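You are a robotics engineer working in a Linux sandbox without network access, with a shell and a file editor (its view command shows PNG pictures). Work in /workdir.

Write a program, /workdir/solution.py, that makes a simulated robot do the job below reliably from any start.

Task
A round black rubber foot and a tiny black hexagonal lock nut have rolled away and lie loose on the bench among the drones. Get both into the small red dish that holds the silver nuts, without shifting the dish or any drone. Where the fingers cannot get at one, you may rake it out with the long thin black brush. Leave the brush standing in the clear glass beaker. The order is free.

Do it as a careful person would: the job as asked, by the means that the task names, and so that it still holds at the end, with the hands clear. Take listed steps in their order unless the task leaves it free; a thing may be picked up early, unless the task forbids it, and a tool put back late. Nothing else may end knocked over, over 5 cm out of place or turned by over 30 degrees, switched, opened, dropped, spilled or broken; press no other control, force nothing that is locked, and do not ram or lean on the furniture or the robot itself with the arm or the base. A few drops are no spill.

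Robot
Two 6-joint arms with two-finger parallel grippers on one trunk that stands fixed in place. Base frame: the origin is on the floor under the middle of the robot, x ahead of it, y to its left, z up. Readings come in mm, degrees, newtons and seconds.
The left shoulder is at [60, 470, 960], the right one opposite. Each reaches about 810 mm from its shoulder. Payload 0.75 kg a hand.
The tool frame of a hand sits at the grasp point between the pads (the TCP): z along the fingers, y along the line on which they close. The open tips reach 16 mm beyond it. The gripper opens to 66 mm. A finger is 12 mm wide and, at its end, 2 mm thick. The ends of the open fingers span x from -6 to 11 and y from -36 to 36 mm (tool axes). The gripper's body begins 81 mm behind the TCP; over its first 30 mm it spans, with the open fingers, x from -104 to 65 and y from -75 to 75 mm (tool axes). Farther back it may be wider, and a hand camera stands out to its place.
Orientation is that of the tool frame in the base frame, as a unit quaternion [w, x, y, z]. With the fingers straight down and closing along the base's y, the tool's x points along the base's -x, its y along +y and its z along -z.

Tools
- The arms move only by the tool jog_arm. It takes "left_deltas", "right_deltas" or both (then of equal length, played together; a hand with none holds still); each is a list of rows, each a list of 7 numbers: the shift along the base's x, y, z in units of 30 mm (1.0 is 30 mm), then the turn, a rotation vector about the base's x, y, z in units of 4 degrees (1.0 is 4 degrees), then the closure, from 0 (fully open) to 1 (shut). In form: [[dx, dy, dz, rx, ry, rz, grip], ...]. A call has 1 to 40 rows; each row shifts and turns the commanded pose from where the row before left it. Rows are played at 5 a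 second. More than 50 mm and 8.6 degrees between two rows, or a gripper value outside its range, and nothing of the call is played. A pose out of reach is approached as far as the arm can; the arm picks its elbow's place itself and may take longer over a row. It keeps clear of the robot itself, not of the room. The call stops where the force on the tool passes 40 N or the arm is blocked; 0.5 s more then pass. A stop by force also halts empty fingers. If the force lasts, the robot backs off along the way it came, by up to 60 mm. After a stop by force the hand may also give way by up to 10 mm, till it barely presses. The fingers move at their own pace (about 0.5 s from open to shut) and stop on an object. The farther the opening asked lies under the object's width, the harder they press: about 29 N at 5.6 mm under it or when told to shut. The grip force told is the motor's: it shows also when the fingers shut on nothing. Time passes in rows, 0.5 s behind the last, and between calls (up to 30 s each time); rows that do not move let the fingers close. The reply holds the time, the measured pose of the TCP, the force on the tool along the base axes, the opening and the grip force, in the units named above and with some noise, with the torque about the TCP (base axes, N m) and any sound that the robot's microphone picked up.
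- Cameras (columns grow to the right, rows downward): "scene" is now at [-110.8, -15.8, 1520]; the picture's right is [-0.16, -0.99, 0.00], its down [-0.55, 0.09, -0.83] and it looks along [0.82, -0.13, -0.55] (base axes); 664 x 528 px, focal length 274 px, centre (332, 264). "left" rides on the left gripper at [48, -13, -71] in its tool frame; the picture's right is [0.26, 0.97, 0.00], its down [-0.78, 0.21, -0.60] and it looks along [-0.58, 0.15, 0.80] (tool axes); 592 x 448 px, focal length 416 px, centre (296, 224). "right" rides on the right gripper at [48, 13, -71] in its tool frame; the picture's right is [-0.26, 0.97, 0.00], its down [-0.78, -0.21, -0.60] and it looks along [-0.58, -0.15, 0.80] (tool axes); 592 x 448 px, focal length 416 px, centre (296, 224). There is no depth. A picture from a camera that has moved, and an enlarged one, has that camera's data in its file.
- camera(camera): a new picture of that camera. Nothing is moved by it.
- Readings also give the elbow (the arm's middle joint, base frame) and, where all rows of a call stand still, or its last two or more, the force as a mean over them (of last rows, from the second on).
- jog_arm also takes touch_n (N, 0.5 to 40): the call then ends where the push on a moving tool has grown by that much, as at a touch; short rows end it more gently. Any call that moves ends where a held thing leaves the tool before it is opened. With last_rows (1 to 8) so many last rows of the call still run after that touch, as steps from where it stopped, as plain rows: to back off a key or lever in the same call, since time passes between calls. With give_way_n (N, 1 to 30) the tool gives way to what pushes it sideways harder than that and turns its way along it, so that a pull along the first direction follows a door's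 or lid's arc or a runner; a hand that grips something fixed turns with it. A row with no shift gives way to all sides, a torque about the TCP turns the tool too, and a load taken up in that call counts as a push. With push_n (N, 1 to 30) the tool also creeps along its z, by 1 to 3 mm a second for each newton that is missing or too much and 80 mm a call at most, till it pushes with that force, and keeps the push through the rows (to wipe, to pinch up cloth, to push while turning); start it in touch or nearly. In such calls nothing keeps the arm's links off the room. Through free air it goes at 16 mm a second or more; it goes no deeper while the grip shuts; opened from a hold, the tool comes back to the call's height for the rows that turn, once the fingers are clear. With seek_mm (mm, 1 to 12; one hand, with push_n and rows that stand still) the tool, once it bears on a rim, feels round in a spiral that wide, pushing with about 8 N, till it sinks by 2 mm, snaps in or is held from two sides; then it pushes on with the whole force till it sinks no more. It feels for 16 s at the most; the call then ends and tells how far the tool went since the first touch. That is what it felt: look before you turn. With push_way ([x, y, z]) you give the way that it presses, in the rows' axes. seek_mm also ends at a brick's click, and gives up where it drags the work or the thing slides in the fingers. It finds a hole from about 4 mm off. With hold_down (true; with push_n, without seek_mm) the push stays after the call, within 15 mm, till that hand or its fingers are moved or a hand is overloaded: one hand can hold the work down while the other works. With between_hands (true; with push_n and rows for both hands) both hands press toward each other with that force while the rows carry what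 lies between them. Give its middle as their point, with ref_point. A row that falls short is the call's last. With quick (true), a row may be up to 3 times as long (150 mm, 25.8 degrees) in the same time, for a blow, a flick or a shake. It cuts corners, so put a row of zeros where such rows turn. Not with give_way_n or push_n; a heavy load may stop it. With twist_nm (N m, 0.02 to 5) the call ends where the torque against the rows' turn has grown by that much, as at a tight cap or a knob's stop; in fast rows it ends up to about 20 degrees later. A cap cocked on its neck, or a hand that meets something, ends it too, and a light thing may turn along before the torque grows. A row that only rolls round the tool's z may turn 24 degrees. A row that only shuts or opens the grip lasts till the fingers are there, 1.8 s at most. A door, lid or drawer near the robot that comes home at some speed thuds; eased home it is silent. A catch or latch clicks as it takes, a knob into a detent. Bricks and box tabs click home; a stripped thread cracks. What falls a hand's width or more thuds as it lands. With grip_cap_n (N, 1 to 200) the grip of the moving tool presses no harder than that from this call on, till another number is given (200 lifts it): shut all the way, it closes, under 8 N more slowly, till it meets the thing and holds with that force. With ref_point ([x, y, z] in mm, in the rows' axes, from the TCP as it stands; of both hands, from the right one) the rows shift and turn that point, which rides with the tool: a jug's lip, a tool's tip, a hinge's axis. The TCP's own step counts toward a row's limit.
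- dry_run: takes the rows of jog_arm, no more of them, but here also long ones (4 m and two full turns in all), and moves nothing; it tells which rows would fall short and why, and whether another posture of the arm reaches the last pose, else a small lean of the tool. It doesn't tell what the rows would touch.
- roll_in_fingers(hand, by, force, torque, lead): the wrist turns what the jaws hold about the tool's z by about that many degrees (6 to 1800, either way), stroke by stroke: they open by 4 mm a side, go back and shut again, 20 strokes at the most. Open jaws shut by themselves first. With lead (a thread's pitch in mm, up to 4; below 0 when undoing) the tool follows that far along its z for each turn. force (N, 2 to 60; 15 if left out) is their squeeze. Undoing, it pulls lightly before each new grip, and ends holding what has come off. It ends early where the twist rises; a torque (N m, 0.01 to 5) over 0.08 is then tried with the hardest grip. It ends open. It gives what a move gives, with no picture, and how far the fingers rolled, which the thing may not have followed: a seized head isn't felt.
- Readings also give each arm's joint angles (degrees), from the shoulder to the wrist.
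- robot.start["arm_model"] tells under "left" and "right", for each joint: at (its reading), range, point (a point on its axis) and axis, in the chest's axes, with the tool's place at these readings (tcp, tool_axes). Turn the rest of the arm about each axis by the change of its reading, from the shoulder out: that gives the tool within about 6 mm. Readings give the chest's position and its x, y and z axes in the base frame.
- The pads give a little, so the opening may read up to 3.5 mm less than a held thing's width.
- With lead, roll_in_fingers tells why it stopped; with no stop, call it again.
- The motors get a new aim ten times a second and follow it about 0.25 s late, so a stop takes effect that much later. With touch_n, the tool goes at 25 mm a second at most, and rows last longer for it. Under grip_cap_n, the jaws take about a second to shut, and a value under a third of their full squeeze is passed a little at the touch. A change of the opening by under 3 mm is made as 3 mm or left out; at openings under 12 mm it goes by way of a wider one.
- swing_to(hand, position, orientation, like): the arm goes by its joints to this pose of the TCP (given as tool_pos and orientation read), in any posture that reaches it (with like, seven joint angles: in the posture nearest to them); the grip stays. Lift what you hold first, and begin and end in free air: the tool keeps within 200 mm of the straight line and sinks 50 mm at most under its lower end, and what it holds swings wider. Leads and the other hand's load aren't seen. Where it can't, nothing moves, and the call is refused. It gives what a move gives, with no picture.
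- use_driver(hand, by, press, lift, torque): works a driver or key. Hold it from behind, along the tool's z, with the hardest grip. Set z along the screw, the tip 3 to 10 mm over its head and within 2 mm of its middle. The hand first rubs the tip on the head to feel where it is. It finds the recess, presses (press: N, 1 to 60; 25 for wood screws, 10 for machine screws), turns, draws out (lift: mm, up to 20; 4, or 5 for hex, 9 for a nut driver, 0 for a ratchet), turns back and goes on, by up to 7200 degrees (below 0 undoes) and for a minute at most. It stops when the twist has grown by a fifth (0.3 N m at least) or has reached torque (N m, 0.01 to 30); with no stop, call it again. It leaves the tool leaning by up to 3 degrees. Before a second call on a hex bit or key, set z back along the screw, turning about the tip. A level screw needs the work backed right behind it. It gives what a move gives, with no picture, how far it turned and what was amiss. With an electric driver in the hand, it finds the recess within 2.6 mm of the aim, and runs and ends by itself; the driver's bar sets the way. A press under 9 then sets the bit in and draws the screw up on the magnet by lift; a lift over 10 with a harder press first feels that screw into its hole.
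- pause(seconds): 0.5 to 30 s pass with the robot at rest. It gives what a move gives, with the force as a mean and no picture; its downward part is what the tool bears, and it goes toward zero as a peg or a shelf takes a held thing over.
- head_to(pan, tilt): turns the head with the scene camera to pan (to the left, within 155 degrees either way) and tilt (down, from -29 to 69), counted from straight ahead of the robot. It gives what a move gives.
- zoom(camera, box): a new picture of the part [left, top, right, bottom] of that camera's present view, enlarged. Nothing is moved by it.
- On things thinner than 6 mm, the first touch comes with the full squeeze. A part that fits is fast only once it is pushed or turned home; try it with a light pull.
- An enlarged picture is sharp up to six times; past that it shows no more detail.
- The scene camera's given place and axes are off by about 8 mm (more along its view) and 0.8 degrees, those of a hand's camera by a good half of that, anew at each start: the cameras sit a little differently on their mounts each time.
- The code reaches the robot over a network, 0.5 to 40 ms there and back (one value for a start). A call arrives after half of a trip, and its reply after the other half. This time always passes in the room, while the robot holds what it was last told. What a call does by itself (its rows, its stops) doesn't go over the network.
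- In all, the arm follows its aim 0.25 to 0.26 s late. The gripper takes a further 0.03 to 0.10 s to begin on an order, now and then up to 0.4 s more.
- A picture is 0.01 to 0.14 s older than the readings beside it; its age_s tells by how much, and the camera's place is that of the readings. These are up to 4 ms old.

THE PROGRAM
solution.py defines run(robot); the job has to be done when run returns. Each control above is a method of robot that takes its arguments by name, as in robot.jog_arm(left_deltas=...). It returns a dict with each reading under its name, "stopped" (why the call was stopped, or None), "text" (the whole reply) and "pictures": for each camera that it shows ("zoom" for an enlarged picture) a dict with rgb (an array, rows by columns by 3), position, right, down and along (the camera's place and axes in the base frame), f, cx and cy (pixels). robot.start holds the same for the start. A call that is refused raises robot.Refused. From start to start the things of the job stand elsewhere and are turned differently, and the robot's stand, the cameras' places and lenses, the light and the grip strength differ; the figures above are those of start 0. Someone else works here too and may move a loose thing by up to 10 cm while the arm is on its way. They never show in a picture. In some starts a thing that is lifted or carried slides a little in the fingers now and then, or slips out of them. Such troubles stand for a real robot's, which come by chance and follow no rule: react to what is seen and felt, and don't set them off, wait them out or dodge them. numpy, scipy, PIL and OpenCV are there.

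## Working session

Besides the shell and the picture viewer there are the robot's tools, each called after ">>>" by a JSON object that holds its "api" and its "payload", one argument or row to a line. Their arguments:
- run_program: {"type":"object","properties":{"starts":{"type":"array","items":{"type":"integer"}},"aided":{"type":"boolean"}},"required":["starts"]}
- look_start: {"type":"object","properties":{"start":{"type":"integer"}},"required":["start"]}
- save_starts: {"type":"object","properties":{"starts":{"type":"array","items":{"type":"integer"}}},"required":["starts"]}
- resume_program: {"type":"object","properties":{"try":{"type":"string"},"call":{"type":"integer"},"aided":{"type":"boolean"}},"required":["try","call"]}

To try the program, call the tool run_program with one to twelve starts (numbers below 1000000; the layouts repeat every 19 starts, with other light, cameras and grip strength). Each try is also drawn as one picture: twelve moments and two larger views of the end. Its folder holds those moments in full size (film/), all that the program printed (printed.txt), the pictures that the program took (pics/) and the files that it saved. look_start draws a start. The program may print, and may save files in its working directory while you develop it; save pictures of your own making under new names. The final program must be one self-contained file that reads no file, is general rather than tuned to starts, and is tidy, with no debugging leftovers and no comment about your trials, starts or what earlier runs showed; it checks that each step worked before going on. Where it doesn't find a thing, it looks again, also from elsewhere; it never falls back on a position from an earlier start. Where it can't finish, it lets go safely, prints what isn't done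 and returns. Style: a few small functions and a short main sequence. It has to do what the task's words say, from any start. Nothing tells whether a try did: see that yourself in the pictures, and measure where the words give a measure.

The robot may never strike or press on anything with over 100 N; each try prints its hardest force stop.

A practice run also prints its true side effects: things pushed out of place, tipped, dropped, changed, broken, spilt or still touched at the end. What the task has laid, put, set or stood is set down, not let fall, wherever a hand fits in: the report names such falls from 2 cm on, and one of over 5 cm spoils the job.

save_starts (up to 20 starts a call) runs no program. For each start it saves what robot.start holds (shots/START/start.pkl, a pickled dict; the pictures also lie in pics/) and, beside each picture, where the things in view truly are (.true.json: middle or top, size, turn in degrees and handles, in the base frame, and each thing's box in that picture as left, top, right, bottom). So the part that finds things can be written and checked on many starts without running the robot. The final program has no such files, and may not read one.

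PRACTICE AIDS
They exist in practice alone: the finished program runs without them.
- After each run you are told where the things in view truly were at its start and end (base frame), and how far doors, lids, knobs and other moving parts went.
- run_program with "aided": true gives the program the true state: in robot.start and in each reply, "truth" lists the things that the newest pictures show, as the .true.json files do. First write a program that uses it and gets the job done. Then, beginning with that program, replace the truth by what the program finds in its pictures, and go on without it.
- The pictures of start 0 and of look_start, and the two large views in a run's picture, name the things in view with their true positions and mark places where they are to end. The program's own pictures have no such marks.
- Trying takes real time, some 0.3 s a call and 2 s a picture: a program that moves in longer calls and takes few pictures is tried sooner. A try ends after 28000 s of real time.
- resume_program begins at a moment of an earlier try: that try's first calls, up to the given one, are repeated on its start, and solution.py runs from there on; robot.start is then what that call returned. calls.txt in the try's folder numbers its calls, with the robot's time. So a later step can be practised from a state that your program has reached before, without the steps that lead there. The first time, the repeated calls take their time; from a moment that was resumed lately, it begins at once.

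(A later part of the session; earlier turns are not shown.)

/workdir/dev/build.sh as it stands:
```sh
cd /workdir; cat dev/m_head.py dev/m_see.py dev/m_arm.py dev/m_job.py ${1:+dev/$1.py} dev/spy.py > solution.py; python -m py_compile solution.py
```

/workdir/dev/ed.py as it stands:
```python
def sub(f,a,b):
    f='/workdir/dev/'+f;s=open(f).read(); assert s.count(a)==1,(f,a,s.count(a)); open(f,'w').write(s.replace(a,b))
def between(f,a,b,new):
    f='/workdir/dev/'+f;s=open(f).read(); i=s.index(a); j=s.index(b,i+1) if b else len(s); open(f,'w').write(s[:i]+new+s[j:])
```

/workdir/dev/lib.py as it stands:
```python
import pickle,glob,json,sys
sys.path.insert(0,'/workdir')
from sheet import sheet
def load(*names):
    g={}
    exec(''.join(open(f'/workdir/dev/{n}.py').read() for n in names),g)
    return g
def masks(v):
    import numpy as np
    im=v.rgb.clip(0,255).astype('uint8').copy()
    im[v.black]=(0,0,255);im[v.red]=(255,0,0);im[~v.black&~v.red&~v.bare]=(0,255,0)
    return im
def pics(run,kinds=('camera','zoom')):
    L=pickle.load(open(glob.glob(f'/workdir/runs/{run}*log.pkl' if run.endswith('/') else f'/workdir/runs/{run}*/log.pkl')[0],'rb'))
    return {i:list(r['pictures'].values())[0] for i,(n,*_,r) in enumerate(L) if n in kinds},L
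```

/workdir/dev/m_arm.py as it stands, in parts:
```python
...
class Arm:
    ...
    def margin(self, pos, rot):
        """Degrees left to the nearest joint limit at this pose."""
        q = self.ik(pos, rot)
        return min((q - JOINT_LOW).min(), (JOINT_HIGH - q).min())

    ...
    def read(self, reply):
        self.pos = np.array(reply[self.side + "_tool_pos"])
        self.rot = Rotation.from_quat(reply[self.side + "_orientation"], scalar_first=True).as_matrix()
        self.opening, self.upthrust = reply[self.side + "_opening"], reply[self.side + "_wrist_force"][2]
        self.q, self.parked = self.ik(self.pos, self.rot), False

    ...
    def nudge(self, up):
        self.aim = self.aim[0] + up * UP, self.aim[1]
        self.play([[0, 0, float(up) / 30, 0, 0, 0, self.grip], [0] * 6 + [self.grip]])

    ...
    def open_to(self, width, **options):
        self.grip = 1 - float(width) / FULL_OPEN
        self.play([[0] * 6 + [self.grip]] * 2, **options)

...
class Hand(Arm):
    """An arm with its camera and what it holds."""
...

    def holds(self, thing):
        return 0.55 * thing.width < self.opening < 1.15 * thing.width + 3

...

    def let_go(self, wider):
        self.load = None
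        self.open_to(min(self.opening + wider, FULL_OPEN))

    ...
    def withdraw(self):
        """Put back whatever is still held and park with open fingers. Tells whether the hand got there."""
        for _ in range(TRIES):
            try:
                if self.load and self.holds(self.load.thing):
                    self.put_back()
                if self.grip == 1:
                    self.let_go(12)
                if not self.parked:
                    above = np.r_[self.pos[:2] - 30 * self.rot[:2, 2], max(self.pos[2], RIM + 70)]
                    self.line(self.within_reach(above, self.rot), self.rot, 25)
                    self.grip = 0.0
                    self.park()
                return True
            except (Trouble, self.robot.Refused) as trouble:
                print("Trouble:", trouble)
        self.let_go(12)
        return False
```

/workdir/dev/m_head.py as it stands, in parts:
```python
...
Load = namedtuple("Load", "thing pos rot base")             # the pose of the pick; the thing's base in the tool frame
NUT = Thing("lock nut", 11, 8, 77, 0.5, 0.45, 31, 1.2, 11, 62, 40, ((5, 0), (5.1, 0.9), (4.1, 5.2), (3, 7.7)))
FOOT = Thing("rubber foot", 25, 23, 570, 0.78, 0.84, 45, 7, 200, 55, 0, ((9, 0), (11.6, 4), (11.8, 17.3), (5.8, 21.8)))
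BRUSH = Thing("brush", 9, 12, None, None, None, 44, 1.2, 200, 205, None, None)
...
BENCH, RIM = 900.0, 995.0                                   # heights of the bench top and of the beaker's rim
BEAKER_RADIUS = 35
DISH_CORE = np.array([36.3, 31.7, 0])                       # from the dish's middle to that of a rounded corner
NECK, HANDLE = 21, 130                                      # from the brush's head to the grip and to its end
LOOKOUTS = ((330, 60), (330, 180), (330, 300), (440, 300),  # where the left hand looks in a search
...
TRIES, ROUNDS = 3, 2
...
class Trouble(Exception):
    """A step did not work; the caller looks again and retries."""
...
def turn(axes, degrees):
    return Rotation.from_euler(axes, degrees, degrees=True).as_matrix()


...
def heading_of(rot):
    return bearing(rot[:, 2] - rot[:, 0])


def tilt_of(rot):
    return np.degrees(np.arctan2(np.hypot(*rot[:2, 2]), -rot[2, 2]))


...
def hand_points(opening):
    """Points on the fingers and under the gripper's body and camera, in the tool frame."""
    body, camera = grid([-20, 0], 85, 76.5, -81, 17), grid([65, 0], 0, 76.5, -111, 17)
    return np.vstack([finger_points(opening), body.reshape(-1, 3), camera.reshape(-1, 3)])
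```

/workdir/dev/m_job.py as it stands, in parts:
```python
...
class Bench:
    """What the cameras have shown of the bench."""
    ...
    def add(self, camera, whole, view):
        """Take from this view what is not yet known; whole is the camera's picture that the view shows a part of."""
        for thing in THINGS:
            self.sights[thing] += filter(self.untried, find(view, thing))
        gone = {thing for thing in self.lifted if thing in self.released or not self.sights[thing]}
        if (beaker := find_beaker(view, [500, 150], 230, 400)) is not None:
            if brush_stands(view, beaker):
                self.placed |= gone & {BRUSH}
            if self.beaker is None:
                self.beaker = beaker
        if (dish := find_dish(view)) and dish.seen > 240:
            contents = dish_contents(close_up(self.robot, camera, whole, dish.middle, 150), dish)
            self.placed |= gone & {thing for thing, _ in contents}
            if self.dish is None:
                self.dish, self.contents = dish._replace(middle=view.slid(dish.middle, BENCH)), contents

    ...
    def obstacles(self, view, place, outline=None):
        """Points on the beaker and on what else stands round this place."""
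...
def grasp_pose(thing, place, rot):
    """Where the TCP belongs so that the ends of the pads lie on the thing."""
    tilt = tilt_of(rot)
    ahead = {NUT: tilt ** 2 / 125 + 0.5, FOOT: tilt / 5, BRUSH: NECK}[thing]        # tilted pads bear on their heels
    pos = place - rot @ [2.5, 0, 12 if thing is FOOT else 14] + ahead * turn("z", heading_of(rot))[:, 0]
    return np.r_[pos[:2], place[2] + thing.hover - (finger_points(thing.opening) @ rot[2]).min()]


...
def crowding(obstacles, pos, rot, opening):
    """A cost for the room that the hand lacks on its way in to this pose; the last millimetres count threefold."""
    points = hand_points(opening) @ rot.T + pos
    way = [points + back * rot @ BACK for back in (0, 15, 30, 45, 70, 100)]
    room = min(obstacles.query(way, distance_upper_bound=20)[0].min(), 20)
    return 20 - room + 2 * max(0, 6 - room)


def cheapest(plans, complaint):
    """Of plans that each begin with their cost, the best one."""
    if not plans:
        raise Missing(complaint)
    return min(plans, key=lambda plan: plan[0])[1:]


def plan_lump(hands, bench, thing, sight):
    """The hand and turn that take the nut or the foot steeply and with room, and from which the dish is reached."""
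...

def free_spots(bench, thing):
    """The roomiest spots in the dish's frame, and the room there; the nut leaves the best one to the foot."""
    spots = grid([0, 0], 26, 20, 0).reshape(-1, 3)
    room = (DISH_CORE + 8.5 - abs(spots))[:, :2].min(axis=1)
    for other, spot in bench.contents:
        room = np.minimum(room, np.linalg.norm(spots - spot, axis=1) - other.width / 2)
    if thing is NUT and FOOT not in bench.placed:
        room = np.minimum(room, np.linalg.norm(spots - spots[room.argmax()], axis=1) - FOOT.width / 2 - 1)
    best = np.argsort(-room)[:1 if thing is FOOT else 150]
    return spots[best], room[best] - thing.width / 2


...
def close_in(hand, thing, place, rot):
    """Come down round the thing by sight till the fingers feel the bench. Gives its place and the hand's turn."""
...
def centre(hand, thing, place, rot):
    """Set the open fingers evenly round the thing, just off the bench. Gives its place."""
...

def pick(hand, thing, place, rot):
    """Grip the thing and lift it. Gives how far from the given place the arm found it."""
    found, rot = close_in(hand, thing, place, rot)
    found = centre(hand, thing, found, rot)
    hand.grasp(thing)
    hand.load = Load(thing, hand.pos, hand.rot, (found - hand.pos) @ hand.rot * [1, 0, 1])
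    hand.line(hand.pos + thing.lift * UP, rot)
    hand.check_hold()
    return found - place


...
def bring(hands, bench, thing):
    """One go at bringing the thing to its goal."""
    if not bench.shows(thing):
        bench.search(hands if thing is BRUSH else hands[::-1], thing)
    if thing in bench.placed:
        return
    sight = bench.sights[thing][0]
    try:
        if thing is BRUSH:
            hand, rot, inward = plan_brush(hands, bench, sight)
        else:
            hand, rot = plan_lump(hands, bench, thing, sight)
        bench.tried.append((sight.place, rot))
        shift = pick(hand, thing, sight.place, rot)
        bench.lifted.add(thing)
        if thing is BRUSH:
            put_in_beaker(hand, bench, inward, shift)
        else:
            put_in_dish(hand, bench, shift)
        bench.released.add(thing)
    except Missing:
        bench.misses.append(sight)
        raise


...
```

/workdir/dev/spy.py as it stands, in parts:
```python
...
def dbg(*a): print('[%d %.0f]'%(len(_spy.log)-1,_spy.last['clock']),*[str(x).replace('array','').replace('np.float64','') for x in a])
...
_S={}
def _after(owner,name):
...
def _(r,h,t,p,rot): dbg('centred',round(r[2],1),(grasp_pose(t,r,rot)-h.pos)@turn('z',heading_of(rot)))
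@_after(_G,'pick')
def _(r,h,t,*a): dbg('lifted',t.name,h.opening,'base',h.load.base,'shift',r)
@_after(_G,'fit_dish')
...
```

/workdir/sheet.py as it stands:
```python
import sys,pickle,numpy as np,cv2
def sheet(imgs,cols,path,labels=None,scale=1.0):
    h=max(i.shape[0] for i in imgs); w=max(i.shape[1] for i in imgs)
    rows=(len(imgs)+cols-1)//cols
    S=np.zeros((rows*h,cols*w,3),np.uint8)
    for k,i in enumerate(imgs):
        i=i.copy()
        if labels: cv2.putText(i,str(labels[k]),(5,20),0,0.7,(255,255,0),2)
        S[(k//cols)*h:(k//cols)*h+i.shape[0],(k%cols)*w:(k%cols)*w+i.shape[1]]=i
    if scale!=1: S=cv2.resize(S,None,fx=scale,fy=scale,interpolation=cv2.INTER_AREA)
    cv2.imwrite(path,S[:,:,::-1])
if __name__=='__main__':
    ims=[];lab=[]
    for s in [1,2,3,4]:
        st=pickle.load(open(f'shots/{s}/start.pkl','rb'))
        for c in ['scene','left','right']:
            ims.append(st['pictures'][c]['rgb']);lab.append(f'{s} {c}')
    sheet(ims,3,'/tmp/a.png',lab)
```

```bash
cd /workdir; cat > dev/t62.py <<'EOF'
import sys,re;sys.path.insert(0,'/workdir/dev')
from lib import *
import numpy as np
np.set_printoptions(suppress=True,precision=1,linewidth=200)
R=[]
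for d in sorted(glob.glob('/workdir/runs/03[2-9]*')+glob.glob('/workdir/runs/04*')):
    try: txt=open(d+'/dev.txt').read()
    except: continue
    L=None
    for m in re.finditer(r'plan lock nut \S+ (\w+) tilt (\d+)(?:(?!Trouble).*\n)*?.*touch (\S+) (\[.*\]).*\n(?:(?!Trouble).*\n)*?\[(\d+) \d+\] centred \S+ \[(.*)\]\n(?:(?!.*plan ).*\n)*?\[(\d+) \d+\] letting go lock nut',txt):
        s,i,j=m.group(1),int(m.group(5)),int(m.group(7));L=L or pickle.load(open(d+'/log.pkl','rb'));o=[]
        res=[float(x) for x in m.group(6).split()]
        z0=L[i][2][s+'_tool_pos'][2]
        for k in range(i+1,j+1):
            r=L[k][2]
            if L[k][0]!='jog_arm': continue
            c=L[k][1].get('grip_cap_n')
            o.append((c,r[s+'_opening'],r[s+'_finger_force'],r[s+'_tool_pos'][2]-z0))
        g=[x for x in o if x[0]];c=[x for x in o if not x[0]]
        R.append((1.2-res[2],d[-11:],m.group(2),res,g[0][1],g[-1][1],round(g[-1][3],1),c[0][1],c[-1][1],m.group(4)))
for r in sorted(R): print('%.1f'%r[0],*r[1:])
EOF
python dev/t62.py
```

```text
Traceback (most recent call last):
  File "/workdir/dev/t62.py", line 13, in <module>
    z0=L[i][2][s+'_tool_pos'][2]
       ~~~~~~~^^^^^^^^^^^^^^^
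KeyError: 'right_tool_pos'
```

```bash
cd /workdir; sed -i "s/    z0=L\[i\]\[2\]\[s+'_tool_pos'\]\[2\]/    z0=[x[2] for x in L[:i+1] if s+'_tool_pos' in x[2]][-1][s+'_tool_pos'][2]/" dev/t62.py; python dev/t62.py
```

```text
0.1 033_start50 10 [0.8, -0.0, 1.1] 8.9 8.4 -0.4 8.4 8.4 [-2.9, -0.6, 10.1]
0.3 034_start66 0 [0.1, -0.2, 0.9] 10.2 10.2 -0.3 10.2 9.5 [-2.3, 0.4, 5.2]
0.3 035_start76 0 [0.0, -1.0, 0.9] 10.0 10.0 -0.5 10.0 10.0 [-1.4, 0.3, 8.5]
0.3 040_start93 5 [-0.4, -0.6, 0.9] 21.1 12.0 -0.4 9.9 0.0 [-0.9, -0.8, 10.0]
0.5 032_start47 5 [-0.1, -0.2, 0.7] 9.9 9.9 -0.6 9.9 9.9 [-4.9, -2.8, 11.1]
0.5 036_start70 0 [0.9, -0.6, 0.7] 20.7 10.2 -0.7 9.9 7.5 [0.4, 0.9, 8.6]
0.5 040_start89 0 [-0.0, -0.3, 0.7] 10.2 10.2 -0.8 9.9 0.0 [1.2, 1.1, 12.7]
0.6 040_start63 0 [-0.1, 0.4, 0.6] 22.3 12.9 -0.5 9.9 0.0 [6.4, 3.8, 10.9]
0.6 040_start91 0 [0.2, 0.5, 0.6] 9.6 9.6 -0.7 8.9 8.9 [-0.1, 0.6, 8.7]
0.6 040_start93 10 [0.8, -0.7, 0.6] 19.4 11.0 -0.3 10.8 3.6 [0.2, 1.6, 11.3]
0.7 035_start68 0 [0.5, 0.3, 0.5] 9.0 9.0 -0.7 9.0 9.0 [-2.0, -1.4, 7.5]
0.7 036_start82 0 [-0.2, 0.3, 0.5] 21.0 10.2 -1.0 10.0 10.0 [1.5, 3.5, 14.4]
0.7 036_start88 0 [-0.8, -1.1, 0.5] 8.9 8.6 -1.0 8.6 8.6 [-1.1, 0.7, 10.1]
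0.8 032_start46 0 [-1.3, -0.3, 0.4] 10.0 10.0 -0.9 10.0 10.0 [1.3, 0.7, 7.7]
0.8 033_start40 0 [0.1, 0.1, 0.4] 22.6 9.9 -0.9 9.9 8.7 [1.6, 1.2, 10.4]
0.8 033_start42 0 [-0.0, -0.4, 0.4] 9.3 8.7 -0.7 8.7 8.7 [-2.0, -1.4, 10.6]
0.8 033_start51 0 [-0.1, 0.7, 0.4] 9.9 9.9 -0.9 8.5 8.5 [-0.1, 0.6, 9.2]
0.8 033_start57 0 [0.5, -0.0, 0.4] 18.0 10.2 -0.8 10.0 7.8 [-0.1, -0.1, 7.1]
0.8 040_start54 0 [0.8, -0.1, 0.4] 8.6 8.6 -0.8 8.6 8.6 [-2.0, -3.2, 7.3]
0.9 032_start41 0 [-0.2, -0.4, 0.3] 9.4 9.1 -1.0 9.1 9.1 [-3.1, -0.9, 7.5]
0.9 040_start35 0 [1.5, 0.6, 0.3] 9.7 9.7 -0.8 8.7 8.7 [-1.2, -1.4, 8.3]
1.0 033_start53 0 [-0.9, -1.1, 0.2] 9.8 9.8 -1.1 9.8 9.8 [-7.8, -5.2, 6.0]
1.0 036_start85 0 [-1.9, -0.9, 0.2] 10.2 10.2 -1.1 10.2 10.2 [-3.2, -0.8, 7.1]
1.0 040_start92 0 [1.7, 0.9, 0.2] 8.8 8.8 -1.2 8.8 8.8 [-0.7, -0.7, 11.3]
1.1 033_start55 0 [0.4, -1.0, 0.1] 9.9 9.9 -0.9 9.9 9.9 [2.4, 1.5, 12.5]
1.1 034_start63 0 [-1.0, -0.2, 0.1] 9.9 9.1 -1.0 9.1 9.1 [1.8, 1.7, 11.1]
1.1 035_start72 0 [-1.0, -0.6, 0.1] 9.9 9.9 -0.9 9.9 9.9 [-1.6, -1.4, 10.1]
1.1 035_start77 0 [-0.3, 0.3, 0.1] 8.9 8.9 -1.5 8.9 8.9 [-0.6, 0.2, 8.5]
1.1 036_start80 0 [-0.0, -0.0, 0.1] 10.3 10.3 -1.1 10.3 10.3 [-1.9, -0.9, 11.5]
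1.2 032_start44 0 [0.4, -0.6, -0.0] 10.4 10.0 -1.2 9.8 9.8 [-2.0, -1.1, 8.6]
1.2 032_start49 0 [-1.9, -0.0, -0.0] 9.1 9.1 -1.6 9.0 9.0 [6.9, 3.2, 9.6]
1.2 033_start56 0 [0.5, 0.4, -0.0] 10.0 10.0 -1.3 10.0 10.0 [-3.3, -5.8, 4.5]
1.2 034_start51 0 [1.2, 0.3, -0.0] 9.2 9.1 -1.4 9.1 9.1 [2.5, 0.5, 10.8]
1.2 034_start59 0 [0.7, 0.9, -0.0] 10.5 10.1 -1.2 10.1 10.1 [-0.3, -0.3, 9.7]
1.2 034_start64 0 [-0.5, 0.6, -0.0] 8.8 8.8 -1.5 8.8 8.8 [-0.9, -1.1, 8.1]
1.2 035_start73 0 [-0.1, 0.8, 0.0] 10.5 9.9 -1.3 9.9 0.0 [-0.1, -1.6, 10.2]
1.2 036_start84 0 [1.8, 0.9, 0.0] 8.8 8.8 -1.1 8.8 8.8 [-4.0, -1.1, 3.5]
1.2 040_start63 15 [0.3, -0.8, -0.0] 8.5 8.5 -1.5 8.5 8.5 [-0.9, 2.7, 11.9]
1.3 032_start43 0 [-0.3, -0.5, -0.1] 10.0 10.0 -1.5 10.0 10.0 [1.9, 2.3, 7.5]
1.3 033_start54 0 [1.0, -0.3, -0.1] 9.5 9.5 -1.2 9.0 9.0 [0.4, 0.1, 9.6]
1.3 034_start40 0 [-0.5, 0.0, -0.1] 18.0 10.2 -1.3 10.2 9.0 [0.4, 1.6, 9.9]
1.3 034_start58 0 [-1.1, 1.4, -0.1] 10.7 10.4 -1.5 10.4 10.4 [-0.2, -0.9, 10.4]
1.3 034_start62 0 [0.7, -0.1, -0.1] 14.7 9.9 -1.3 9.9 8.0 [-0.5, -1.2, 9.1]
1.3 035_start75 10 [-0.6, -1.7, -0.1] 9.8 9.8 -1.3 9.8 9.8 [-2.0, 1.6, 7.9]
1.3 036_start73 0 [-1.8, -0.7, -0.1] 9.3 9.0 -1.2 9.0 9.0 [-2.7, -3.8, 10.3]
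1.3 036_start81 5 [0.2, -0.2, -0.1] 9.0 9.0 -1.5 9.0 8.7 [0.9, 1.0, 7.7]
1.3 036_start83 0 [0.1, -0.3, -0.1] 10.6 10.1 -1.2 10.1 10.1 [-0.2, -0.3, 10.8]
1.3 036_start87 0 [-0.8, -0.2, -0.1] 9.3 9.0 -1.6 9.0 8.4 [0.4, -0.6, 10.9]
1.3 040_start90 0 [-1.0, -1.0, -0.1] 9.2 9.0 -1.3 9.0 9.0 [-1.5, -1.0, 8.3]
1.4 032_start48 0 [-0.7, -1.1, -0.2] 10.1 10.1 -1.6 10.1 9.0 [-0.9, -0.9, 7.5]
1.4 033_start52 5 [-0.2, -0.6, -0.2] 8.7 8.7 -1.4 8.7 8.7 [-3.7, -2.1, 5.7]
1.4 034_start65 0 [0.4, 1.2, -0.2] 8.7 8.7 -1.5 8.7 8.7 [1.1, 0.0, 11.0]
1.5 032_start45 0 [-0.6, 0.4, -0.3] 8.8 8.8 -1.3 8.8 8.4 [-0.9, -0.6, 10.7]
1.5 034_start60 0 [0.6, -0.2, -0.3] 10.3 10.1 -1.7 9.8 9.8 [5.5, 3.9, 10.5]
1.5 034_start67 0 [-0.7, 0.7, -0.3] 9.9 9.9 -1.5 9.9 9.9 [2.7, 3.3, 9.5]
1.5 035_start74 0 [0.0, -1.4, -0.3] 10.5 10.4 -1.7 10.4 10.2 [0.9, 3.0, 9.0]
1.5 036_start86 0 [-0.4, -0.3, -0.3] 10.0 10.0 -1.4 10.0 10.0 [-0.2, 0.0, 8.7]
1.6 034_start61 0 [1.1, -0.6, -0.4] 9.9 9.9 -1.3 9.9 8.6 [-2.8, -2.0, 10.4]
1.6 035_start62 0 [-0.7, -0.3, -0.4] 10.4 9.9 -1.7 9.9 9.9 [0.6, -1.3, 8.2]
1.6 035_start69 0 [-0.9, 0.3, -0.4] 9.0 9.0 -1.6 9.0 9.0 [0.6, 0.9, 10.4]
1.6 035_start71 0 [0.2, 0.7, -0.4] 8.9 8.9 -1.5 8.9 8.9 [-6.9, -3.3, 8.1]
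1.6 035_start78 5 [0.5, 1.0, -0.4] 9.9 9.9 -1.8 9.9 0.0 [-0.6, 0.8, 8.5]
1.6 036_start79 10 [0.3, -1.1, -0.4] 9.2 8.8 -1.6 8.8 8.8 [1.8, 1.2, 9.3]
1.6 040_start94 0 [-0.7, 0.4, -0.4] 10.2 10.1 -1.5 9.9 9.1 [-1.1, 0.7, 9.8]
1.7 035_start70 0 [-0.2, -0.0, -0.5] 9.9 9.9 -2.0 9.9 9.9 [4.7, 4.3, 11.7]
2.0 035_start73 5 [-0.2, 0.9, -0.8] 7.4 7.4 -1.0 7.4 7.4 [-0.4, -0.3, 8.4]
2.2 040_start89 20 [-0.2, -0.1, -1.0] 8.6 8.6 -1.5 8.6 8.6 [11.1, 9.1, 12.3]
2.3 040_start70 15 [0.2, -1.0, -1.1] 9.2 9.2 -0.4 9.2 9.2 [-11.4, -12.7, 3.0]
2.7 040_start70 0 [0.8, 0.9, -1.5] 9.5 9.5 -1.1 9.5 0.0 [4.3, 3.9, 13.2]
```

```bash
cd /workdir; cat > dev/t63.py <<'EOF'
import sys,re;sys.path.insert(0,'/workdir/dev')
from lib import *
import numpy as np
from scipy.spatial.transform import Rotation
np.set_printoptions(suppress=True,precision=1,linewidth=200)
R=[]
for d in sorted(glob.glob('/workdir/runs/03[2-9]*')+glob.glob('/workdir/runs/04*')):
    try: txt=open(d+'/dev.txt').read()
    except: continue
    L=None
    for m in re.finditer(r'plan lock nut \S+ (\w+) tilt (\d+)(?:(?!Trouble).*\n)*?.*touch (\S+) (\[.*\]).*\n(?:(?!Trouble).*\n)*?\[(\d+) \d+\] centred \S+ \[(.*)\]\n(?:(?!.*plan ).*\n)*?\[(\d+) \d+\] letting go lock nut',txt):
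        s,i,j=m.group(1),int(m.group(5)),int(m.group(7));L=L or pickle.load(open(d+'/log.pkl','rb'));o=[]
        def nut(r): return next((t for t in r.get('truth') or [] if t['name']=='lock nut'),None)
        r0=[x[2] for x in L[:i+1] if s+'_tool_pos' in x[2]][-1]
        rot=Rotation.from_quat(r0[s+'_orientation'],scalar_first=True).as_matrix()
        yb=np.degrees(np.arctan2(rot[1,1],rot[0,1]))
        t0=[nut(x[2]) for x in L[:i+1] if nut(x[2])]
        if not t0: continue
        t0=t0[-1]
        for k in range(i+1,j+1):
            r=L[k][2]
            if L[k][0]!='jog_arm': continue
            c=L[k][1].get('grip_cap_n');t=nut(r)
            o.append((c,r[s+'_opening'],r[s+'_finger_force'],t and round((t['yaw']-yb)%60),t and t['tilt']))
        g=[x for x in o if x[0]];c=[x for x in o if not x[0]]
        R.append((round((t0['yaw']-yb)%60),t0['tilt'],d[-11:],m.group(2),g[-1][1:],c[0][1:],c[-1][1:3]))
for r in sorted(R): print(*r)
print(t0)
EOF
python dev/t63.py
```

```text
2 0 034_start66 0 (10.2, 9.8, 2, 0) (10.2, 10.1, 2, 0) (9.5, 13.7)
2 0 036_start86 0 (10.0, 15.2, 2, 2) (10.0, 14.4, 2, 2) (10.0, 14.9)
3 0 032_start46 0 (10.0, 9.8, 4, 2) (10.0, 9.2, 5, 2) (10.0, 9.7)
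3 0 040_start63 0 (12.9, 4.7, 3, 0) (9.9, 13.5, 4, 1) (0.0, 11.5)
4 0 032_start43 0 (10.0, 12.4, 4, 0) (10.0, 12.8, 5, 0) (10.0, 13.0)
4 0 032_start48 0 (10.1, 12.0, 7, 2) (10.1, 11.7, 7, 3) (9.0, 9.7)
4 0 035_start74 0 (10.4, 8.9, 4, 1) (10.4, 9.2, 4, 1) (10.2, 8.9)
5 0 033_start40 0 (9.9, 25.9, 5, 4) (9.9, 25.9, 6, 4) (8.7, 25.8)
5 0 033_start53 0 (9.8, 14.2, 7, 0) (9.8, 14.0, 6, 0) (9.8, 14.0)
5 0 034_start40 0 (10.2, 11.1, 6, 3) (10.2, 10.6, 6, 2) (9.0, 9.9)
5 0 034_start62 0 (9.9, 13.1, 8, 0) (9.9, 12.4, 9, 0) (8.0, 21.3)
5 0 035_start62 0 (9.9, 11.1, 7, 3) (9.9, 11.6, 7, 3) (9.9, 10.7)
5 0 036_start80 0 (10.3, 9.7, 6, 1) (10.3, 9.7, 6, 1) (10.3, 9.4)
6 0 032_start47 5 (9.9, 10.8, 7, 1) (9.9, 10.3, 7, 1) (9.9, 10.5)
6 0 034_start59 0 (10.1, 14.7, 7, 3) (10.1, 14.5, 7, 4) (10.1, 14.5)
7 0 032_start44 0 (10.0, 17.3, 8, 1) (9.8, 17.0, 9, 2) (9.8, 17.1)
7 0 034_start58 0 (10.4, 8.9, 7, 1) (10.4, 8.5, 6, 1) (10.4, 9.3)
7 0 040_start91 0 (9.6, 13.3, 12, 1) (8.9, 11.4, 25, 1) (8.9, 10.9)
8 0 033_start56 0 (10.0, 12.3, 11, 2) (10.0, 12.1, 11, 3) (10.0, 12.7)
8 0 033_start57 0 (10.2, 7.0, 10, 0) (10.0, 12.3, 10, 0) (7.8, 16.6)
8 0 034_start67 0 (9.9, 14.0, 8, 0) (9.9, 14.3, 8, 0) (9.9, 14.0)
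8 0 035_start76 0 (10.0, 13.8, 8, 0) (10.0, 13.8, 8, 0) (10.0, 13.8)
8 0 036_start83 0 (10.1, 10.4, 9, 0) (10.1, 9.9, 9, 0) (10.1, 10.0)
8 0 036_start85 0 (10.2, 11.4, 9, 1) (10.2, 11.5, 9, 1) (10.2, 11.5)
8 0 040_start93 5 (12.0, 2.7, 8, 0) (9.9, 17.2, 9, 2) (0.0, 8.3)
9 0 032_start49 0 (9.1, 11.6, 29, 3) (9.0, 11.6, 29, 4) (9.0, 11.5)
9 0 035_start70 0 (9.9, 12.0, 10, 2) (9.9, 12.0, 10, 2) (9.9, 11.5)
9 0 036_start70 0 (10.2, 10.3, 12, 0) (9.9, 10.3, 12, 0) (7.5, 18.8)
9 0 036_start84 0 (8.8, 8.9, 23, 0) (8.8, 9.5, 24, 0) (8.8, 9.4)
9 0 040_start70 0 (9.5, 12.4, 10, 0) (9.5, 12.2, 10, 1) (0.0, 11.4)
9 0 040_start94 0 (10.1, 9.5, 10, 3) (9.9, 9.1, 11, 3) (9.1, 9.8)
10 0 033_start54 0 (9.5, 13.8, 16, 0) (9.0, 11.6, 31, 10) (9.0, 12.1)
10 0 034_start60 0 (10.1, 15.0, 10, 1) (9.8, 14.7, 10, 1) (9.8, 15.1)
10 0 035_start73 0 (9.9, 16.7, 10, 0) (9.9, 16.0, 10, 0) (0.0, 13.5)
10 0 035_start78 5 (9.9, 12.4, 11, 0) (9.9, 12.0, 11, 1) (0.0, 0.0)
10 0 040_start89 0 (10.2, 12.0, 11, 1) (9.9, 11.9, 11, 1) (0.0, 3.6)
11 0 033_start51 0 (9.9, 11.7, 11, 0) (8.5, 20.8, 32, 1) (8.5, 20.4)
11 0 034_start51 0 (9.1, 9.5, 32, 5) (9.1, 8.9, 32, 5) (9.1, 9.0)
12 0 035_start71 0 (8.9, 10.9, 26, 5) (8.9, 11.0, 26, 5) (8.9, 10.5)
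13 0 034_start61 0 (9.9, 9.7, 14, 0) (9.9, 9.4, 14, 0) (8.6, 10.7)
13 0 034_start63 0 (9.1, 10.0, 27, 7) (9.1, 9.5, 27, 7) (9.1, 9.5)
14 0 032_start45 0 (8.8, 11.7, 31, 0) (8.8, 11.7, 31, 0) (8.4, 10.9)
14 0 035_start69 0 (9.0, 12.0, 35, 4) (9.0, 12.2, 34, 4) (9.0, 11.7)
16 0 036_start88 0 (8.6, 12.0, 35, 2) (8.6, 11.6, 34, 2) (8.6, 12.2)
17 0 035_start68 0 (9.0, 11.0, 30, 6) (9.0, 10.6, 30, 6) (9.0, 10.8)
19 0 040_start35 0 (9.7, 14.0, 45, 0) (8.7, 11.2, 27, 0) (8.7, 12.0)
20 0 033_start42 0 (8.7, 19.8, 32, 2) (8.7, 18.8, 32, 2) (8.7, 19.1)
20 0 040_start54 0 (8.6, 20.6, 29, 4) (8.6, 19.8, 29, 4) (8.6, 20.0)
24 0 040_start90 0 (9.0, 11.8, 29, 1) (9.0, 11.5, 29, 1) (9.0, 11.6)
25 0 034_start65 0 (8.7, 18.6, 26, 0) (8.7, 18.5, 26, 0) (8.7, 17.8)
25 0 035_start77 0 (8.9, 10.4, 40, 0) (8.9, 10.6, 38, 1) (8.9, 10.6)
27 0 032_start41 0 (9.1, 9.4, 32, 4) (9.1, 9.5, 32, 4) (9.1, 9.4)
28 0 033_start50 10 (8.4, 15.0, 37, 0) (8.4, 15.1, 35, 1) (8.4, 15.1)
29 0 036_start73 0 (9.0, 9.2, 29, 4) (9.0, 9.7, 28, 9) (9.0, 9.5)
29 0 036_start81 5 (9.0, 13.8, 28, 2) (9.0, 13.5, 29, 2) (8.7, 14.1)
29 0 040_start92 0 (8.8, 10.9, 29, 2) (8.8, 10.1, 29, 2) (8.8, 11.0)
31 0 034_start64 0 (8.8, 16.5, 32, 3) (8.8, 16.6, 32, 3) (8.8, 17.0)
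31 180 040_start89 20 (8.6, 21.3, 31, 179) (8.6, 21.8, 31, 177) (8.6, 21.0)
35 0 033_start52 5 (8.7, 15.8, 29, 1) (8.7, 15.2, 29, 1) (8.7, 15.0)
38 0 036_start87 0 (9.0, 9.0, 26, 5) (9.0, 9.1, 26, 5) (8.4, 8.9)
38 0 040_start63 15 (8.5, 13.7, 27, 1) (8.5, 14.9, 28, 1) (8.5, 13.8)
39 98 040_start93 10 (11.0, 32.5, 44, 97) (10.8, 32.6, 43, 97) (3.6, 33.5)
46 0 036_start79 10 (8.8, 9.2, 36, 2) (8.8, 9.0, 35, 1) (8.8, 8.4)
46 180 040_start70 15 (9.2, 9.8, 28, 174) (9.2, 9.5, 28, 174) (9.2, 9.3)
50 0 033_start55 0 (9.9, 11.4, 47, 0) (9.9, 11.6, 47, 0) (9.9, 11.5)
50 0 035_start75 10 (9.8, 9.7, 49, 0) (9.8, 9.6, 49, 0) (9.8, 9.7)
54 98 035_start73 5 (7.4, 24.7, 29, 93) (7.4, 24.9, 28, 94) (7.4, 24.6)
58 0 035_start72 0 (9.9, 13.7, 58, 0) (9.9, 13.6, 57, 0) (9.9, 13.5)
58 0 036_start82 0 (10.2, 13.6, 58, 1) (10.0, 12.5, 59, 1) (10.0, 13.0)
{'name': 'lock nut', 'centre': [310.0, -163.0, 904.0], 'size': [11.0, 10.0, 8.0], 'yaw': -70.0, 'tilt': 0, 'foot_top_z': [900.0, 908.0]}
```

```bash
cd /workdir; grep -n "l(" runs/040_start93/dev.txt | cut -c1-200; cat dev/lib.py; cat > dev/t64.py <<'EOF'
import sys,re;sys.path.insert(0,'/workdir/dev')
from lib import *
G=load('m_head','m_see','m_arm','m_job');globals().update(G)
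L=pickle.load(open('/workdir/runs/040_start93/log.pkl','rb'));ims=[];ks=[]
z=[i for i,l in enumerate(L) if l[0]=='zoom' and l[1]['camera']!='scene']
print(z)
for i in z[-4:]:
    ims.append(L[i][2]['pictures']['zoom']['rgb']);ks.append(i)
sheet(ims,2,'/tmp/a.png',ks,1)
EOF
python dev/t64.py
```

```text
142:[256 326] contents r(-13,0) l(-23,-16) s(-3,-18) s(24,14) s(0,17) s(20,-12) s(-30,-17)
import pickle,glob,json,sys
sys.path.insert(0,'/workdir')
from sheet import sheet
def load(*names):
    g={}
    exec(''.join(open(f'/workdir/dev/{n}.py').read() for n in names),g)
    return g
def masks(v):
    import numpy as np
    im=v.rgb.clip(0,255).astype('uint8').copy()
    im[v.black]=(0,0,255);im[v.red]=(255,0,0);im[~v.black&~v.red&~v.bare]=(0,255,0)
    return im
def pics(run,kinds=('camera','zoom')):
    L=pickle.load(open(glob.glob(f'/workdir/runs/{run}*log.pkl' if run.endswith('/') else f'/workdir/runs/{run}*/log.pkl')[0],'rb'))
    return {i:list(r['pictures'].values())[0] for i,(n,*_,r) in enumerate(L) if n in kinds},L
[85, 88, 91, 108, 111, 122, 233, 236, 239, 256]
```

View /tmp/a.png

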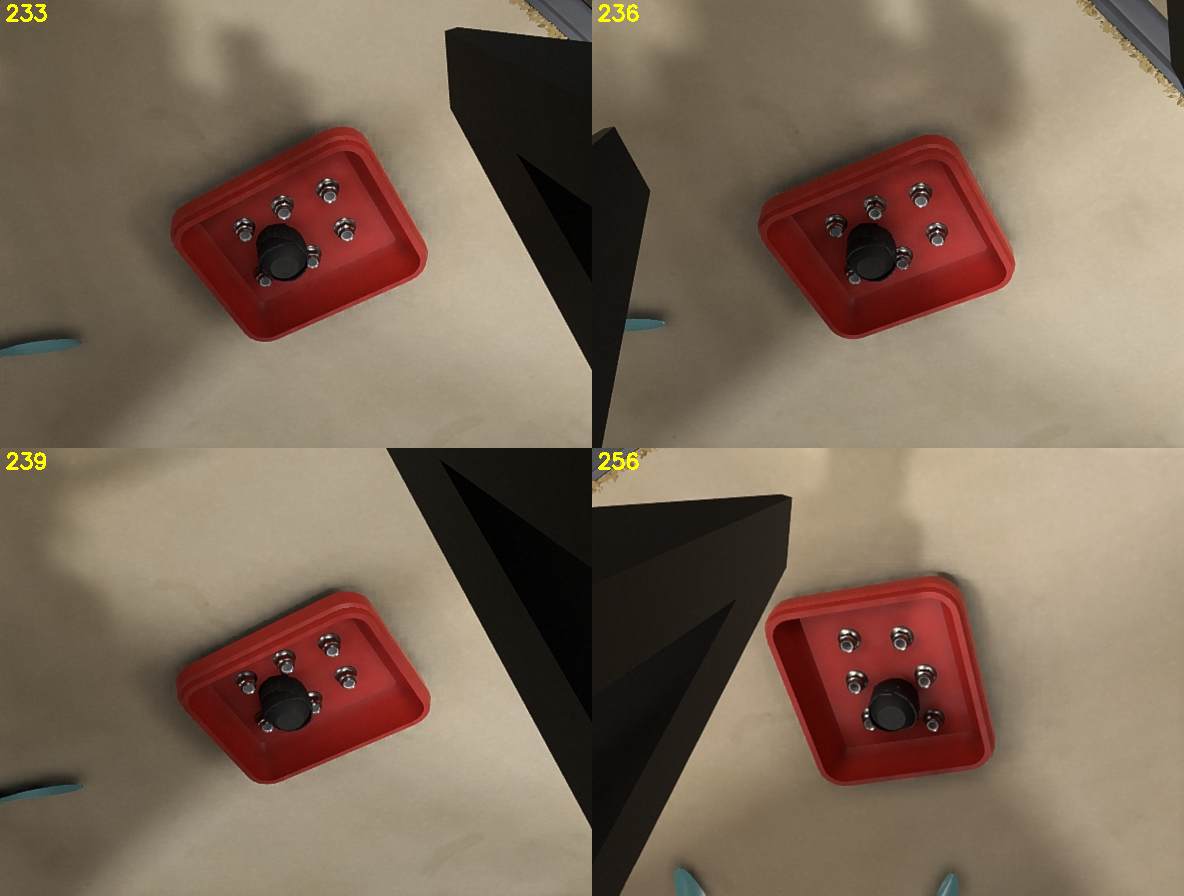

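```bash
cd /workdir; cat > dev/t65.py <<'EOF'
import sys,re;sys.path.insert(0,'/workdir/dev')
from lib import *
G=load('m_head','m_see','m_arm','m_job');globals().update(G)
np.set_printoptions(suppress=True,precision=1,linewidth=200)
class Replay:
    def __init__(s,L): s.start=L[0][2]; s.L=[l for l in L if l[0] in('camera','zoom')]; s.i=0
    def head_to(s,**k): pass
    def camera(s,**k): s.i+=1; return s.L[s.i-1][2]
    zoom=camera
seen=set()
for d in sorted(glob.glob('/workdir/runs/03[4-6]*')+glob.glob('/workdir/runs/040*'))[::-1]:
    n=int(d.split('start')[1])
    if n%19 in seen: continue
    seen.add(n%19)
    L=pickle.load(open(d+'/log.pkl','rb'));r=Replay(L)
    hands=[Hand(r,s) for s in('left','right')];b=Bench(r)
    if not b.sights[NUT]: print(d,'none');continue
    s=b.sights[NUT][0];hand,rot=plan_lump(hands,b,NUT,s);ob=b.obstacles(s.view,s.place,s.outline)
    def room(rot,op):
        pts=hand_points(op)@rot.T+grasp_pose(NUT,s.place,rot)
        return min(ob.query(pts)[0].min(),30)
    print(d[-11:],n%19,hand.side,round(tilt_of(rot)),[(w,round(room(turn('z',w)@rot,31)),round(room(turn('z',w)@rot,20)),round(hand.margin(grasp_pose(NUT,s.place,turn('z',w)@rot),turn('z',w)@rot))) for w in(0,-25,25)])
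EOF
python dev/t65.py
```

```text
040_start94 18 right 0 [(0, 8, 11, 53), (-25, 4, 6, 53), (25, 4, 6, 53)]
040_start93 17 right 5 [(0, 11, 9, 52), (-25, 5, 7, 54), (25, 3, 4, 49)]
040_start92 16 right 0 [(0, 7, 8, 53), (-25, 2, 4, 53), (25, 7, 8, 54)]
040_start91 15 right 0 [(0, 8, 8, 53), (-25, 7, 9, 52), (25, 2, 2, 53)]
040_start90 14 right 0 [(0, 10, 6, 48), (-25, 3, 4, 47), (25, 5, 5, 48)]
040_start89 13 right 0 [(0, 8, 8, 53), (-25, 6, 9, 53), (25, 2, 3, 53)]
040_start63 6 right 0 [(0, 7, 7, 52), (-25, 6, 6, 52), (25, 2, 2, 52)]
036_start88 12 right 0 [(0, 10, 10, 51), (-25, 7, 8, 51), (25, 2, 4, 51)]
036_start87 11 right 0 [(0, 8, 8, 50), (-25, 2, 2, 50), (25, 4, 4, 49)]
036_start86 10 right 0 [(0, 6, 7, 51), (-25, 7, 8, 52), (25, 2, 2, 51)]
036_start85 9 right 0 [(0, 8, 8, 50), (-25, 6, 5, 50), (25, 2, 3, 50)]
036_start84 8 right 0 [(0, 8, 8, 51), (-25, 6, 6, 51), (25, 2, 3, 51)]
036_start83 7 right 0 [(0, 8, 8, 52), (-25, 6, 5, 52), (25, 2, 3, 52)]
036_start81 5 right 0 [(0, 8, 9, 50), (-25, 4, 8, 50), (25, 2, 4, 50)]
036_start80 4 right 0 [(0, 7, 7, 51), (-25, 4, 4, 51), (25, 2, 2, 51)]
036_start79 3 right 0 [(0, 9, 10, 54), (-25, 6, 8, 54), (25, 4, 6, 53)]
035_start78 2 right 5 [(0, 8, 7, 49), (-25, 5, 4, 50), (25, 1, 1, 47)]
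035_start77 1 right 0 [(0, 9, 9, 52), (-25, 2, 2, 52), (25, 3, 4, 52)]
035_start76 0 right 0 [(0, 8, 8, 48), (-25, 9, 9, 49), (25, 2, 3, 48)]
```

```bash
cd /workdir; cat >> dev/t65.py <<'EOF'
    for w in 0,-25:
        r2=turn('z',w)@rot;hp=hand_points(31);pts=hp@r2.T+grasp_pose(NUT,s.place,r2);dd=ob.query(pts)[0];k=dd.argmin()
        print('    ',w,hp[k],round(dd[k]),'tips',round(dd[:24].min()),'fingers',round(dd[:48].min()),'body',round(dd[48:].min()))
    p=[l[2]['pictures'][hand.side]['rgb'] for l in L if l[0]=='camera' and l[1]['camera']==hand.side]
    IM.append(p[0]);KS.append(n)
sheet(IM[:12],4,'/tmp/a.png',KS[:12],0.6)
EOF
sed -i 's/^seen=set()/seen=set();IM=[];KS=[]/' dev/t65.py; python dev/t65.py | grep -v start
```

```text
     0 [-17.8 -26.5 -29. ] 8 tips 12 fingers 8 body 11
     -25 [-17.8 -26.5 -29. ] 4 tips 10 fingers 4 body 14
     0 [ -6.9 -20.3   2. ] 11 tips 11 fingers 11 body 17
     -25 [ 22.8  26.5 -29. ] 5 tips 10 fingers 5 body 18
     0 [-17.8 -26.5 -29. ] 7 tips 10 fingers 7 body 11
     -25 [ 17.5 -23.5 -14. ] 2 tips 5 fingers 2 body 11
     0 [  2.5  26.5 -29. ] 8 tips 9 fingers 8 body 10
     -25 [ 22.8  26.5 -29. ] 7 tips 11 fingers 7 body 10
     0 [-105.    76.5  -81. ] 10 tips 12 fingers 11 body 10
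     -25 [-6.9 20.3  2. ] 3 tips 3 fingers 3 body 10
     0 [ 22.8  26.5 -29. ] 8 tips 10 fingers 8 body 10
     -25 [ 17.5  23.5 -14. ] 6 tips 11 fingers 6 body 10
     0 [ -6.9 -20.3   2. ] 7 tips 7 fingers 7 body 10
     -25 [ 22.8  26.5 -29. ] 6 tips 10 fingers 6 body 10
     0 [ 22.8  26.5 -29. ] 10 tips 11 fingers 10 body 10
     -25 [-9.  21.5 -4. ] 7 tips 9 fingers 7 body 10
     0 [ 22.8  26.5 -29. ] 8 tips 10 fingers 8 body 10
     -25 [-6.9 20.3  2. ] 2 tips 2 fingers 2 body 10
     0 [ -6.9 -20.3   2. ] 6 tips 6 fingers 6 body 10
     -25 [ 17.5  23.5 -14. ] 7 tips 11 fingers 7 body 10
     0 [ -9.  -21.5  -4. ] 8 tips 8 fingers 8 body 10
     -25 [ 17.5  23.5 -14. ] 6 tips 9 fingers 6 body 10
     0 [-12.5  23.5 -14. ] 8 tips 9 fingers 8 body 10
     -25 [ 22.8  26.5 -29. ] 6 tips 8 fingers 6 body 10
     0 [ -9.  -21.5  -4. ] 8 tips 8 fingers 8 body 10
     -25 [ 22.8  26.5 -29. ] 6 tips 9 fingers 6 body 10
     0 [ 22.8  26.5 -29. ] 8 tips 10 fingers 8 body 10
     -25 [ 17.5  23.5 -14. ] 4 tips 9 fingers 4 body 10
     0 [ -6.9 -20.3   2. ] 7 tips 7 fingers 7 body 10
     -25 [ 22.8  26.5 -29. ] 4 tips 10 fingers 4 body 10
     0 [ 22.8 -26.5 -29. ] 9 tips 12 fingers 9 body 10
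     -25 [-12.5 -23.5 -14. ] 6 tips 12 fingers 6 body 12
     0 [ -6.9 -20.3   2. ] 8 tips 8 fingers 8 body 15
     -25 [ 22.8  26.5 -29. ] 5 tips 9 fingers 5 body 17
     0 [  2.5  26.5 -29. ] 9 tips 12 fingers 9 body 10
     -25 [-6.9 20.3  2. ] 2 tips 2 fingers 2 body 10
     0 [ -9.  -21.5  -4. ] 8 tips 8 fingers 8 body 10
     -25 [ 17.5  23.5 -14. ] 9 tips 11 fingers 9 body 10
```

View /tmp/a.png

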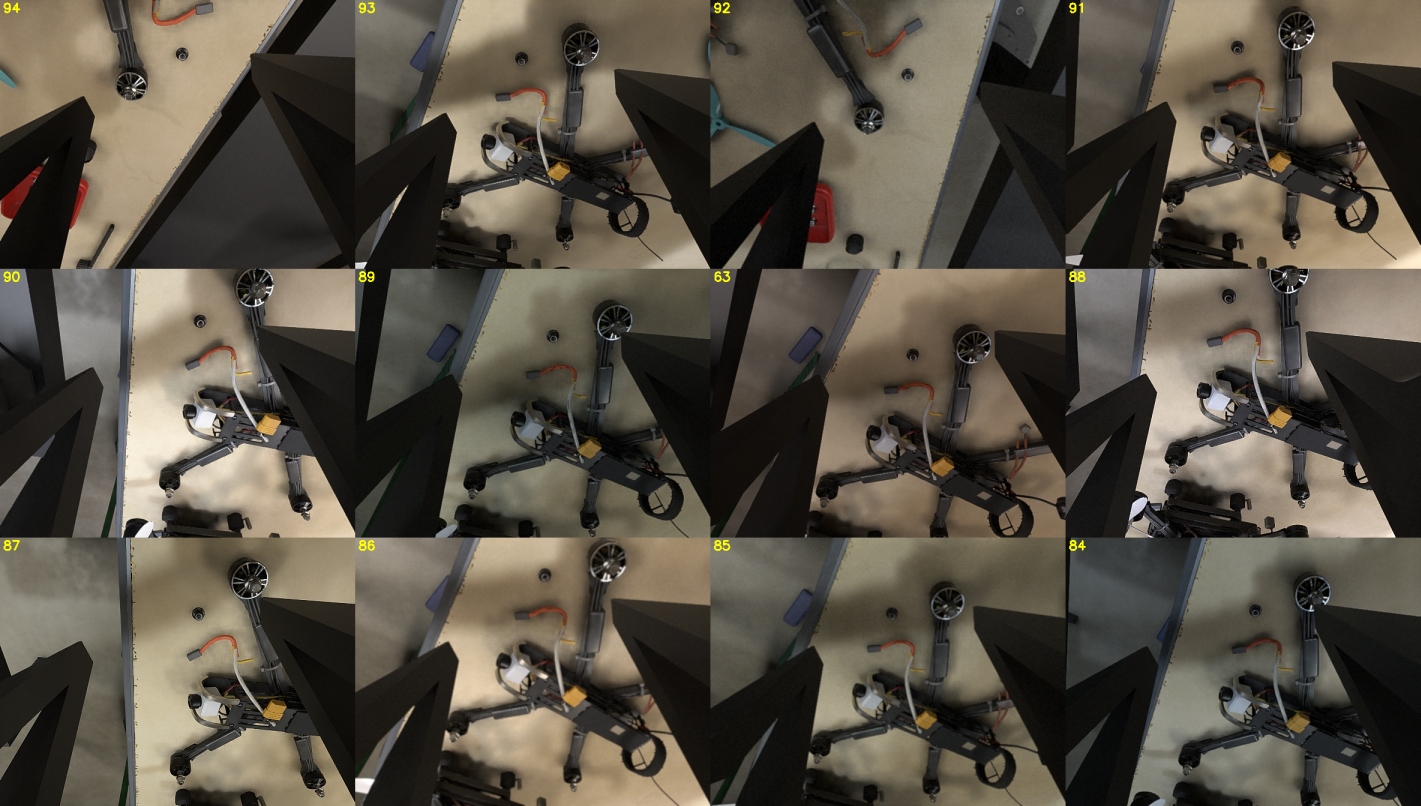

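```bash
cd /workdir/dev; mkdir -p bak40; cp m_*.py spy.py bak40/; python - <<'EOF'
from ed import *
between('m_arm.py','    def holds(self, thing):','    def let_go(self, wider):','''    def holds(self):
        return self.load is not None and self.opening > 2

    def grasp(self, thing):
        if thing is not BRUSH:
            self.open_to(0, grip_cap_n=6)                   # gently at first, so that it settles between the pads
        for _ in range(TRIES):
            self.open_to(0, grip_cap_n=thing.squeeze)
            if self.opening < thing.width + 1:
                break
            self.nudge(1.5)                                 # a light squeeze stalls where the tips rub the bench
        if not 0.55 * thing.width < self.opening < 1.15 * thing.width + 3:
            raise Trouble(f"the fingers missed the {thing.name}")

    def check_hold(self):
        if not self.holds():
            raise Trouble(f"the {self.load.thing.name} slipped")

''')
sub('m_arm.py','if self.load and self.holds(self.load.thing):','if self.holds():')
sub('m_job.py','''def free_spots(bench, thing):''','''def plan_twist(hand, bench, sight, rot):
    """The roomier of the two turns of the hand that bring the pads from the nut's corners to its flats."""
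    obstacles, plans = bench.obstacles(sight.view, sight.place, sight.outline), []
    for twisted in turn("z", -25) @ rot, turn("z", 25) @ rot:
        pos = grasp_pose(NUT, sight.place, twisted)
        if hand.margin(pos, twisted) > 2:
            plans.append((crowding(obstacles, pos, twisted, 24), twisted))
    return cheapest(plans, "the hand cannot turn to the lock nut's flats")[0]


def free_spots(bench, thing):''')
between('m_job.py','def pick(hand, thing, place, rot):','    hand.load = Load(','''def pick(hand, bench, thing, sight, rot):
    """Grip the thing and lift it. Gives how far from the place of the sight the arm found it."""
    bench.tried.append((sight.place, rot))
    found, rot = close_in(hand, thing, sight.place, rot)
    found = centre(hand, thing, found, rot)
    hand.grasp(thing)
    if thing is NUT and hand.opening > ACROSS_FLATS:        # held by two corners, it would snap round and fall
        hand.let_go(14)
        rot = plan_twist(hand, bench, sight, rot)
        found = centre(hand, thing, found, rot)
        hand.grasp(thing)
''')
sub('m_job.py','''    hand.check_hold()
    return found - place''','''    hand.check_hold()
    bench.lifted.add(thing)
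    return found - sight.place''')
sub('m_job.py','''        bench.tried.append((sight.place, rot))
        shift = pick(hand, thing, sight.place, rot)
        bench.lifted.add(thing)
''','''        shift = pick(hand, bench, thing, sight, rot)
''')
sub('m_job.py','''            self.placed |= gone & {thing for thing, _ in contents}
''','''            inside = {thing for thing, _ in contents}
            if FOOT in inside and NUT not in self.released:     # the foot's shadow can look like the nut
                inside.discard(NUT)
            self.placed |= gone & inside
''')
sub('m_head.py','''BEAKER_RADIUS = 35
''','''BEAKER_RADIUS = 35
ACROSS_FLATS = 9.35                                         # the most that the fingers read on two flats of the nut
''')
sub('spy.py',"def _(r,h,t,*a): dbg('lifted'","def _(r,h,b,t,*a): dbg('lifted'")
sub('spy.py',"@_after(_G,'pick')","@_after(Hand,'grasp')\ndef _(r,h,t): dbg('grasped',t.name,h.opening,_spy.last[h.side+'_finger_force'])\n@_after(_G,'plan_twist')\ndef _(r,h,b,s,rot): dbg('twist',round(heading_of(r)-heading_of(rot)),_S['cost'])\n@_after(_G,'pick')")
EOF
sh build.sh; sed -n '/def holds/,/def let_go/p' m_arm.py; sed -n '/^def pick/,/^def sight_dish/p' m_job.py; awk 'length>120' m_[hsaj]*.py; grep -h "lifted brush" ../runs/03[4-6]*/dev.txt ../runs/040*/dev.txt | awk '{print $5}' | sort -n | uniq -c | tr '\n' ' ';echo;  grep -h "lifted rubber" ../runs/040*/dev.txt | awk '{print $6}' | sort -n | tr '\n' ' '
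```

```text
    def holds(self):
        return self.load is not None and self.opening > 2

    def grasp(self, thing):
        if thing is not BRUSH:
            self.open_to(0, grip_cap_n=6)                   # gently at first, so that it settles between the pads
        for _ in range(TRIES):
            self.open_to(0, grip_cap_n=thing.squeeze)
            if self.opening < thing.width + 1:
                break
            self.nudge(1.5)                                 # a light squeeze stalls where the tips rub the bench
        if not 0.55 * thing.width < self.opening < 1.15 * thing.width + 3:
            raise Trouble(f"the fingers missed the {thing.name}")

    def check_hold(self):
        if not self.holds():
            raise Trouble(f"the {self.load.thing.name} slipped")

    def let_go(self, wider):
def pick(hand, bench, thing, sight, rot):
    """Grip the thing and lift it. Gives how far from the place of the sight the arm found it."""
    bench.tried.append((sight.place, rot))
    found, rot = close_in(hand, thing, sight.place, rot)
    found = centre(hand, thing, found, rot)
    hand.grasp(thing)
    if thing is NUT and hand.opening > ACROSS_FLATS:        # held by two corners, it would snap round and fall
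        hand.let_go(14)
        rot = plan_twist(hand, bench, sight, rot)
        found = centre(hand, thing, found, rot)
        hand.grasp(thing)
    hand.load = Load(thing, hand.pos, hand.rot, (found - hand.pos) @ hand.rot * [1, 0, 1])
    hand.line(hand.pos + thing.lift * UP, rot)
    hand.check_hold()
    bench.lifted.add(thing)
    return found - sight.place


def sight_dish(hand, pos, rot, middle, yaw, within):
      4 5.7      16 5.8      18 5.9       7 6.0       2 6.1 
21.0 21.1 21.1 21.1 21.4 21.4 21.4 21.4 21.6 21.8 
```

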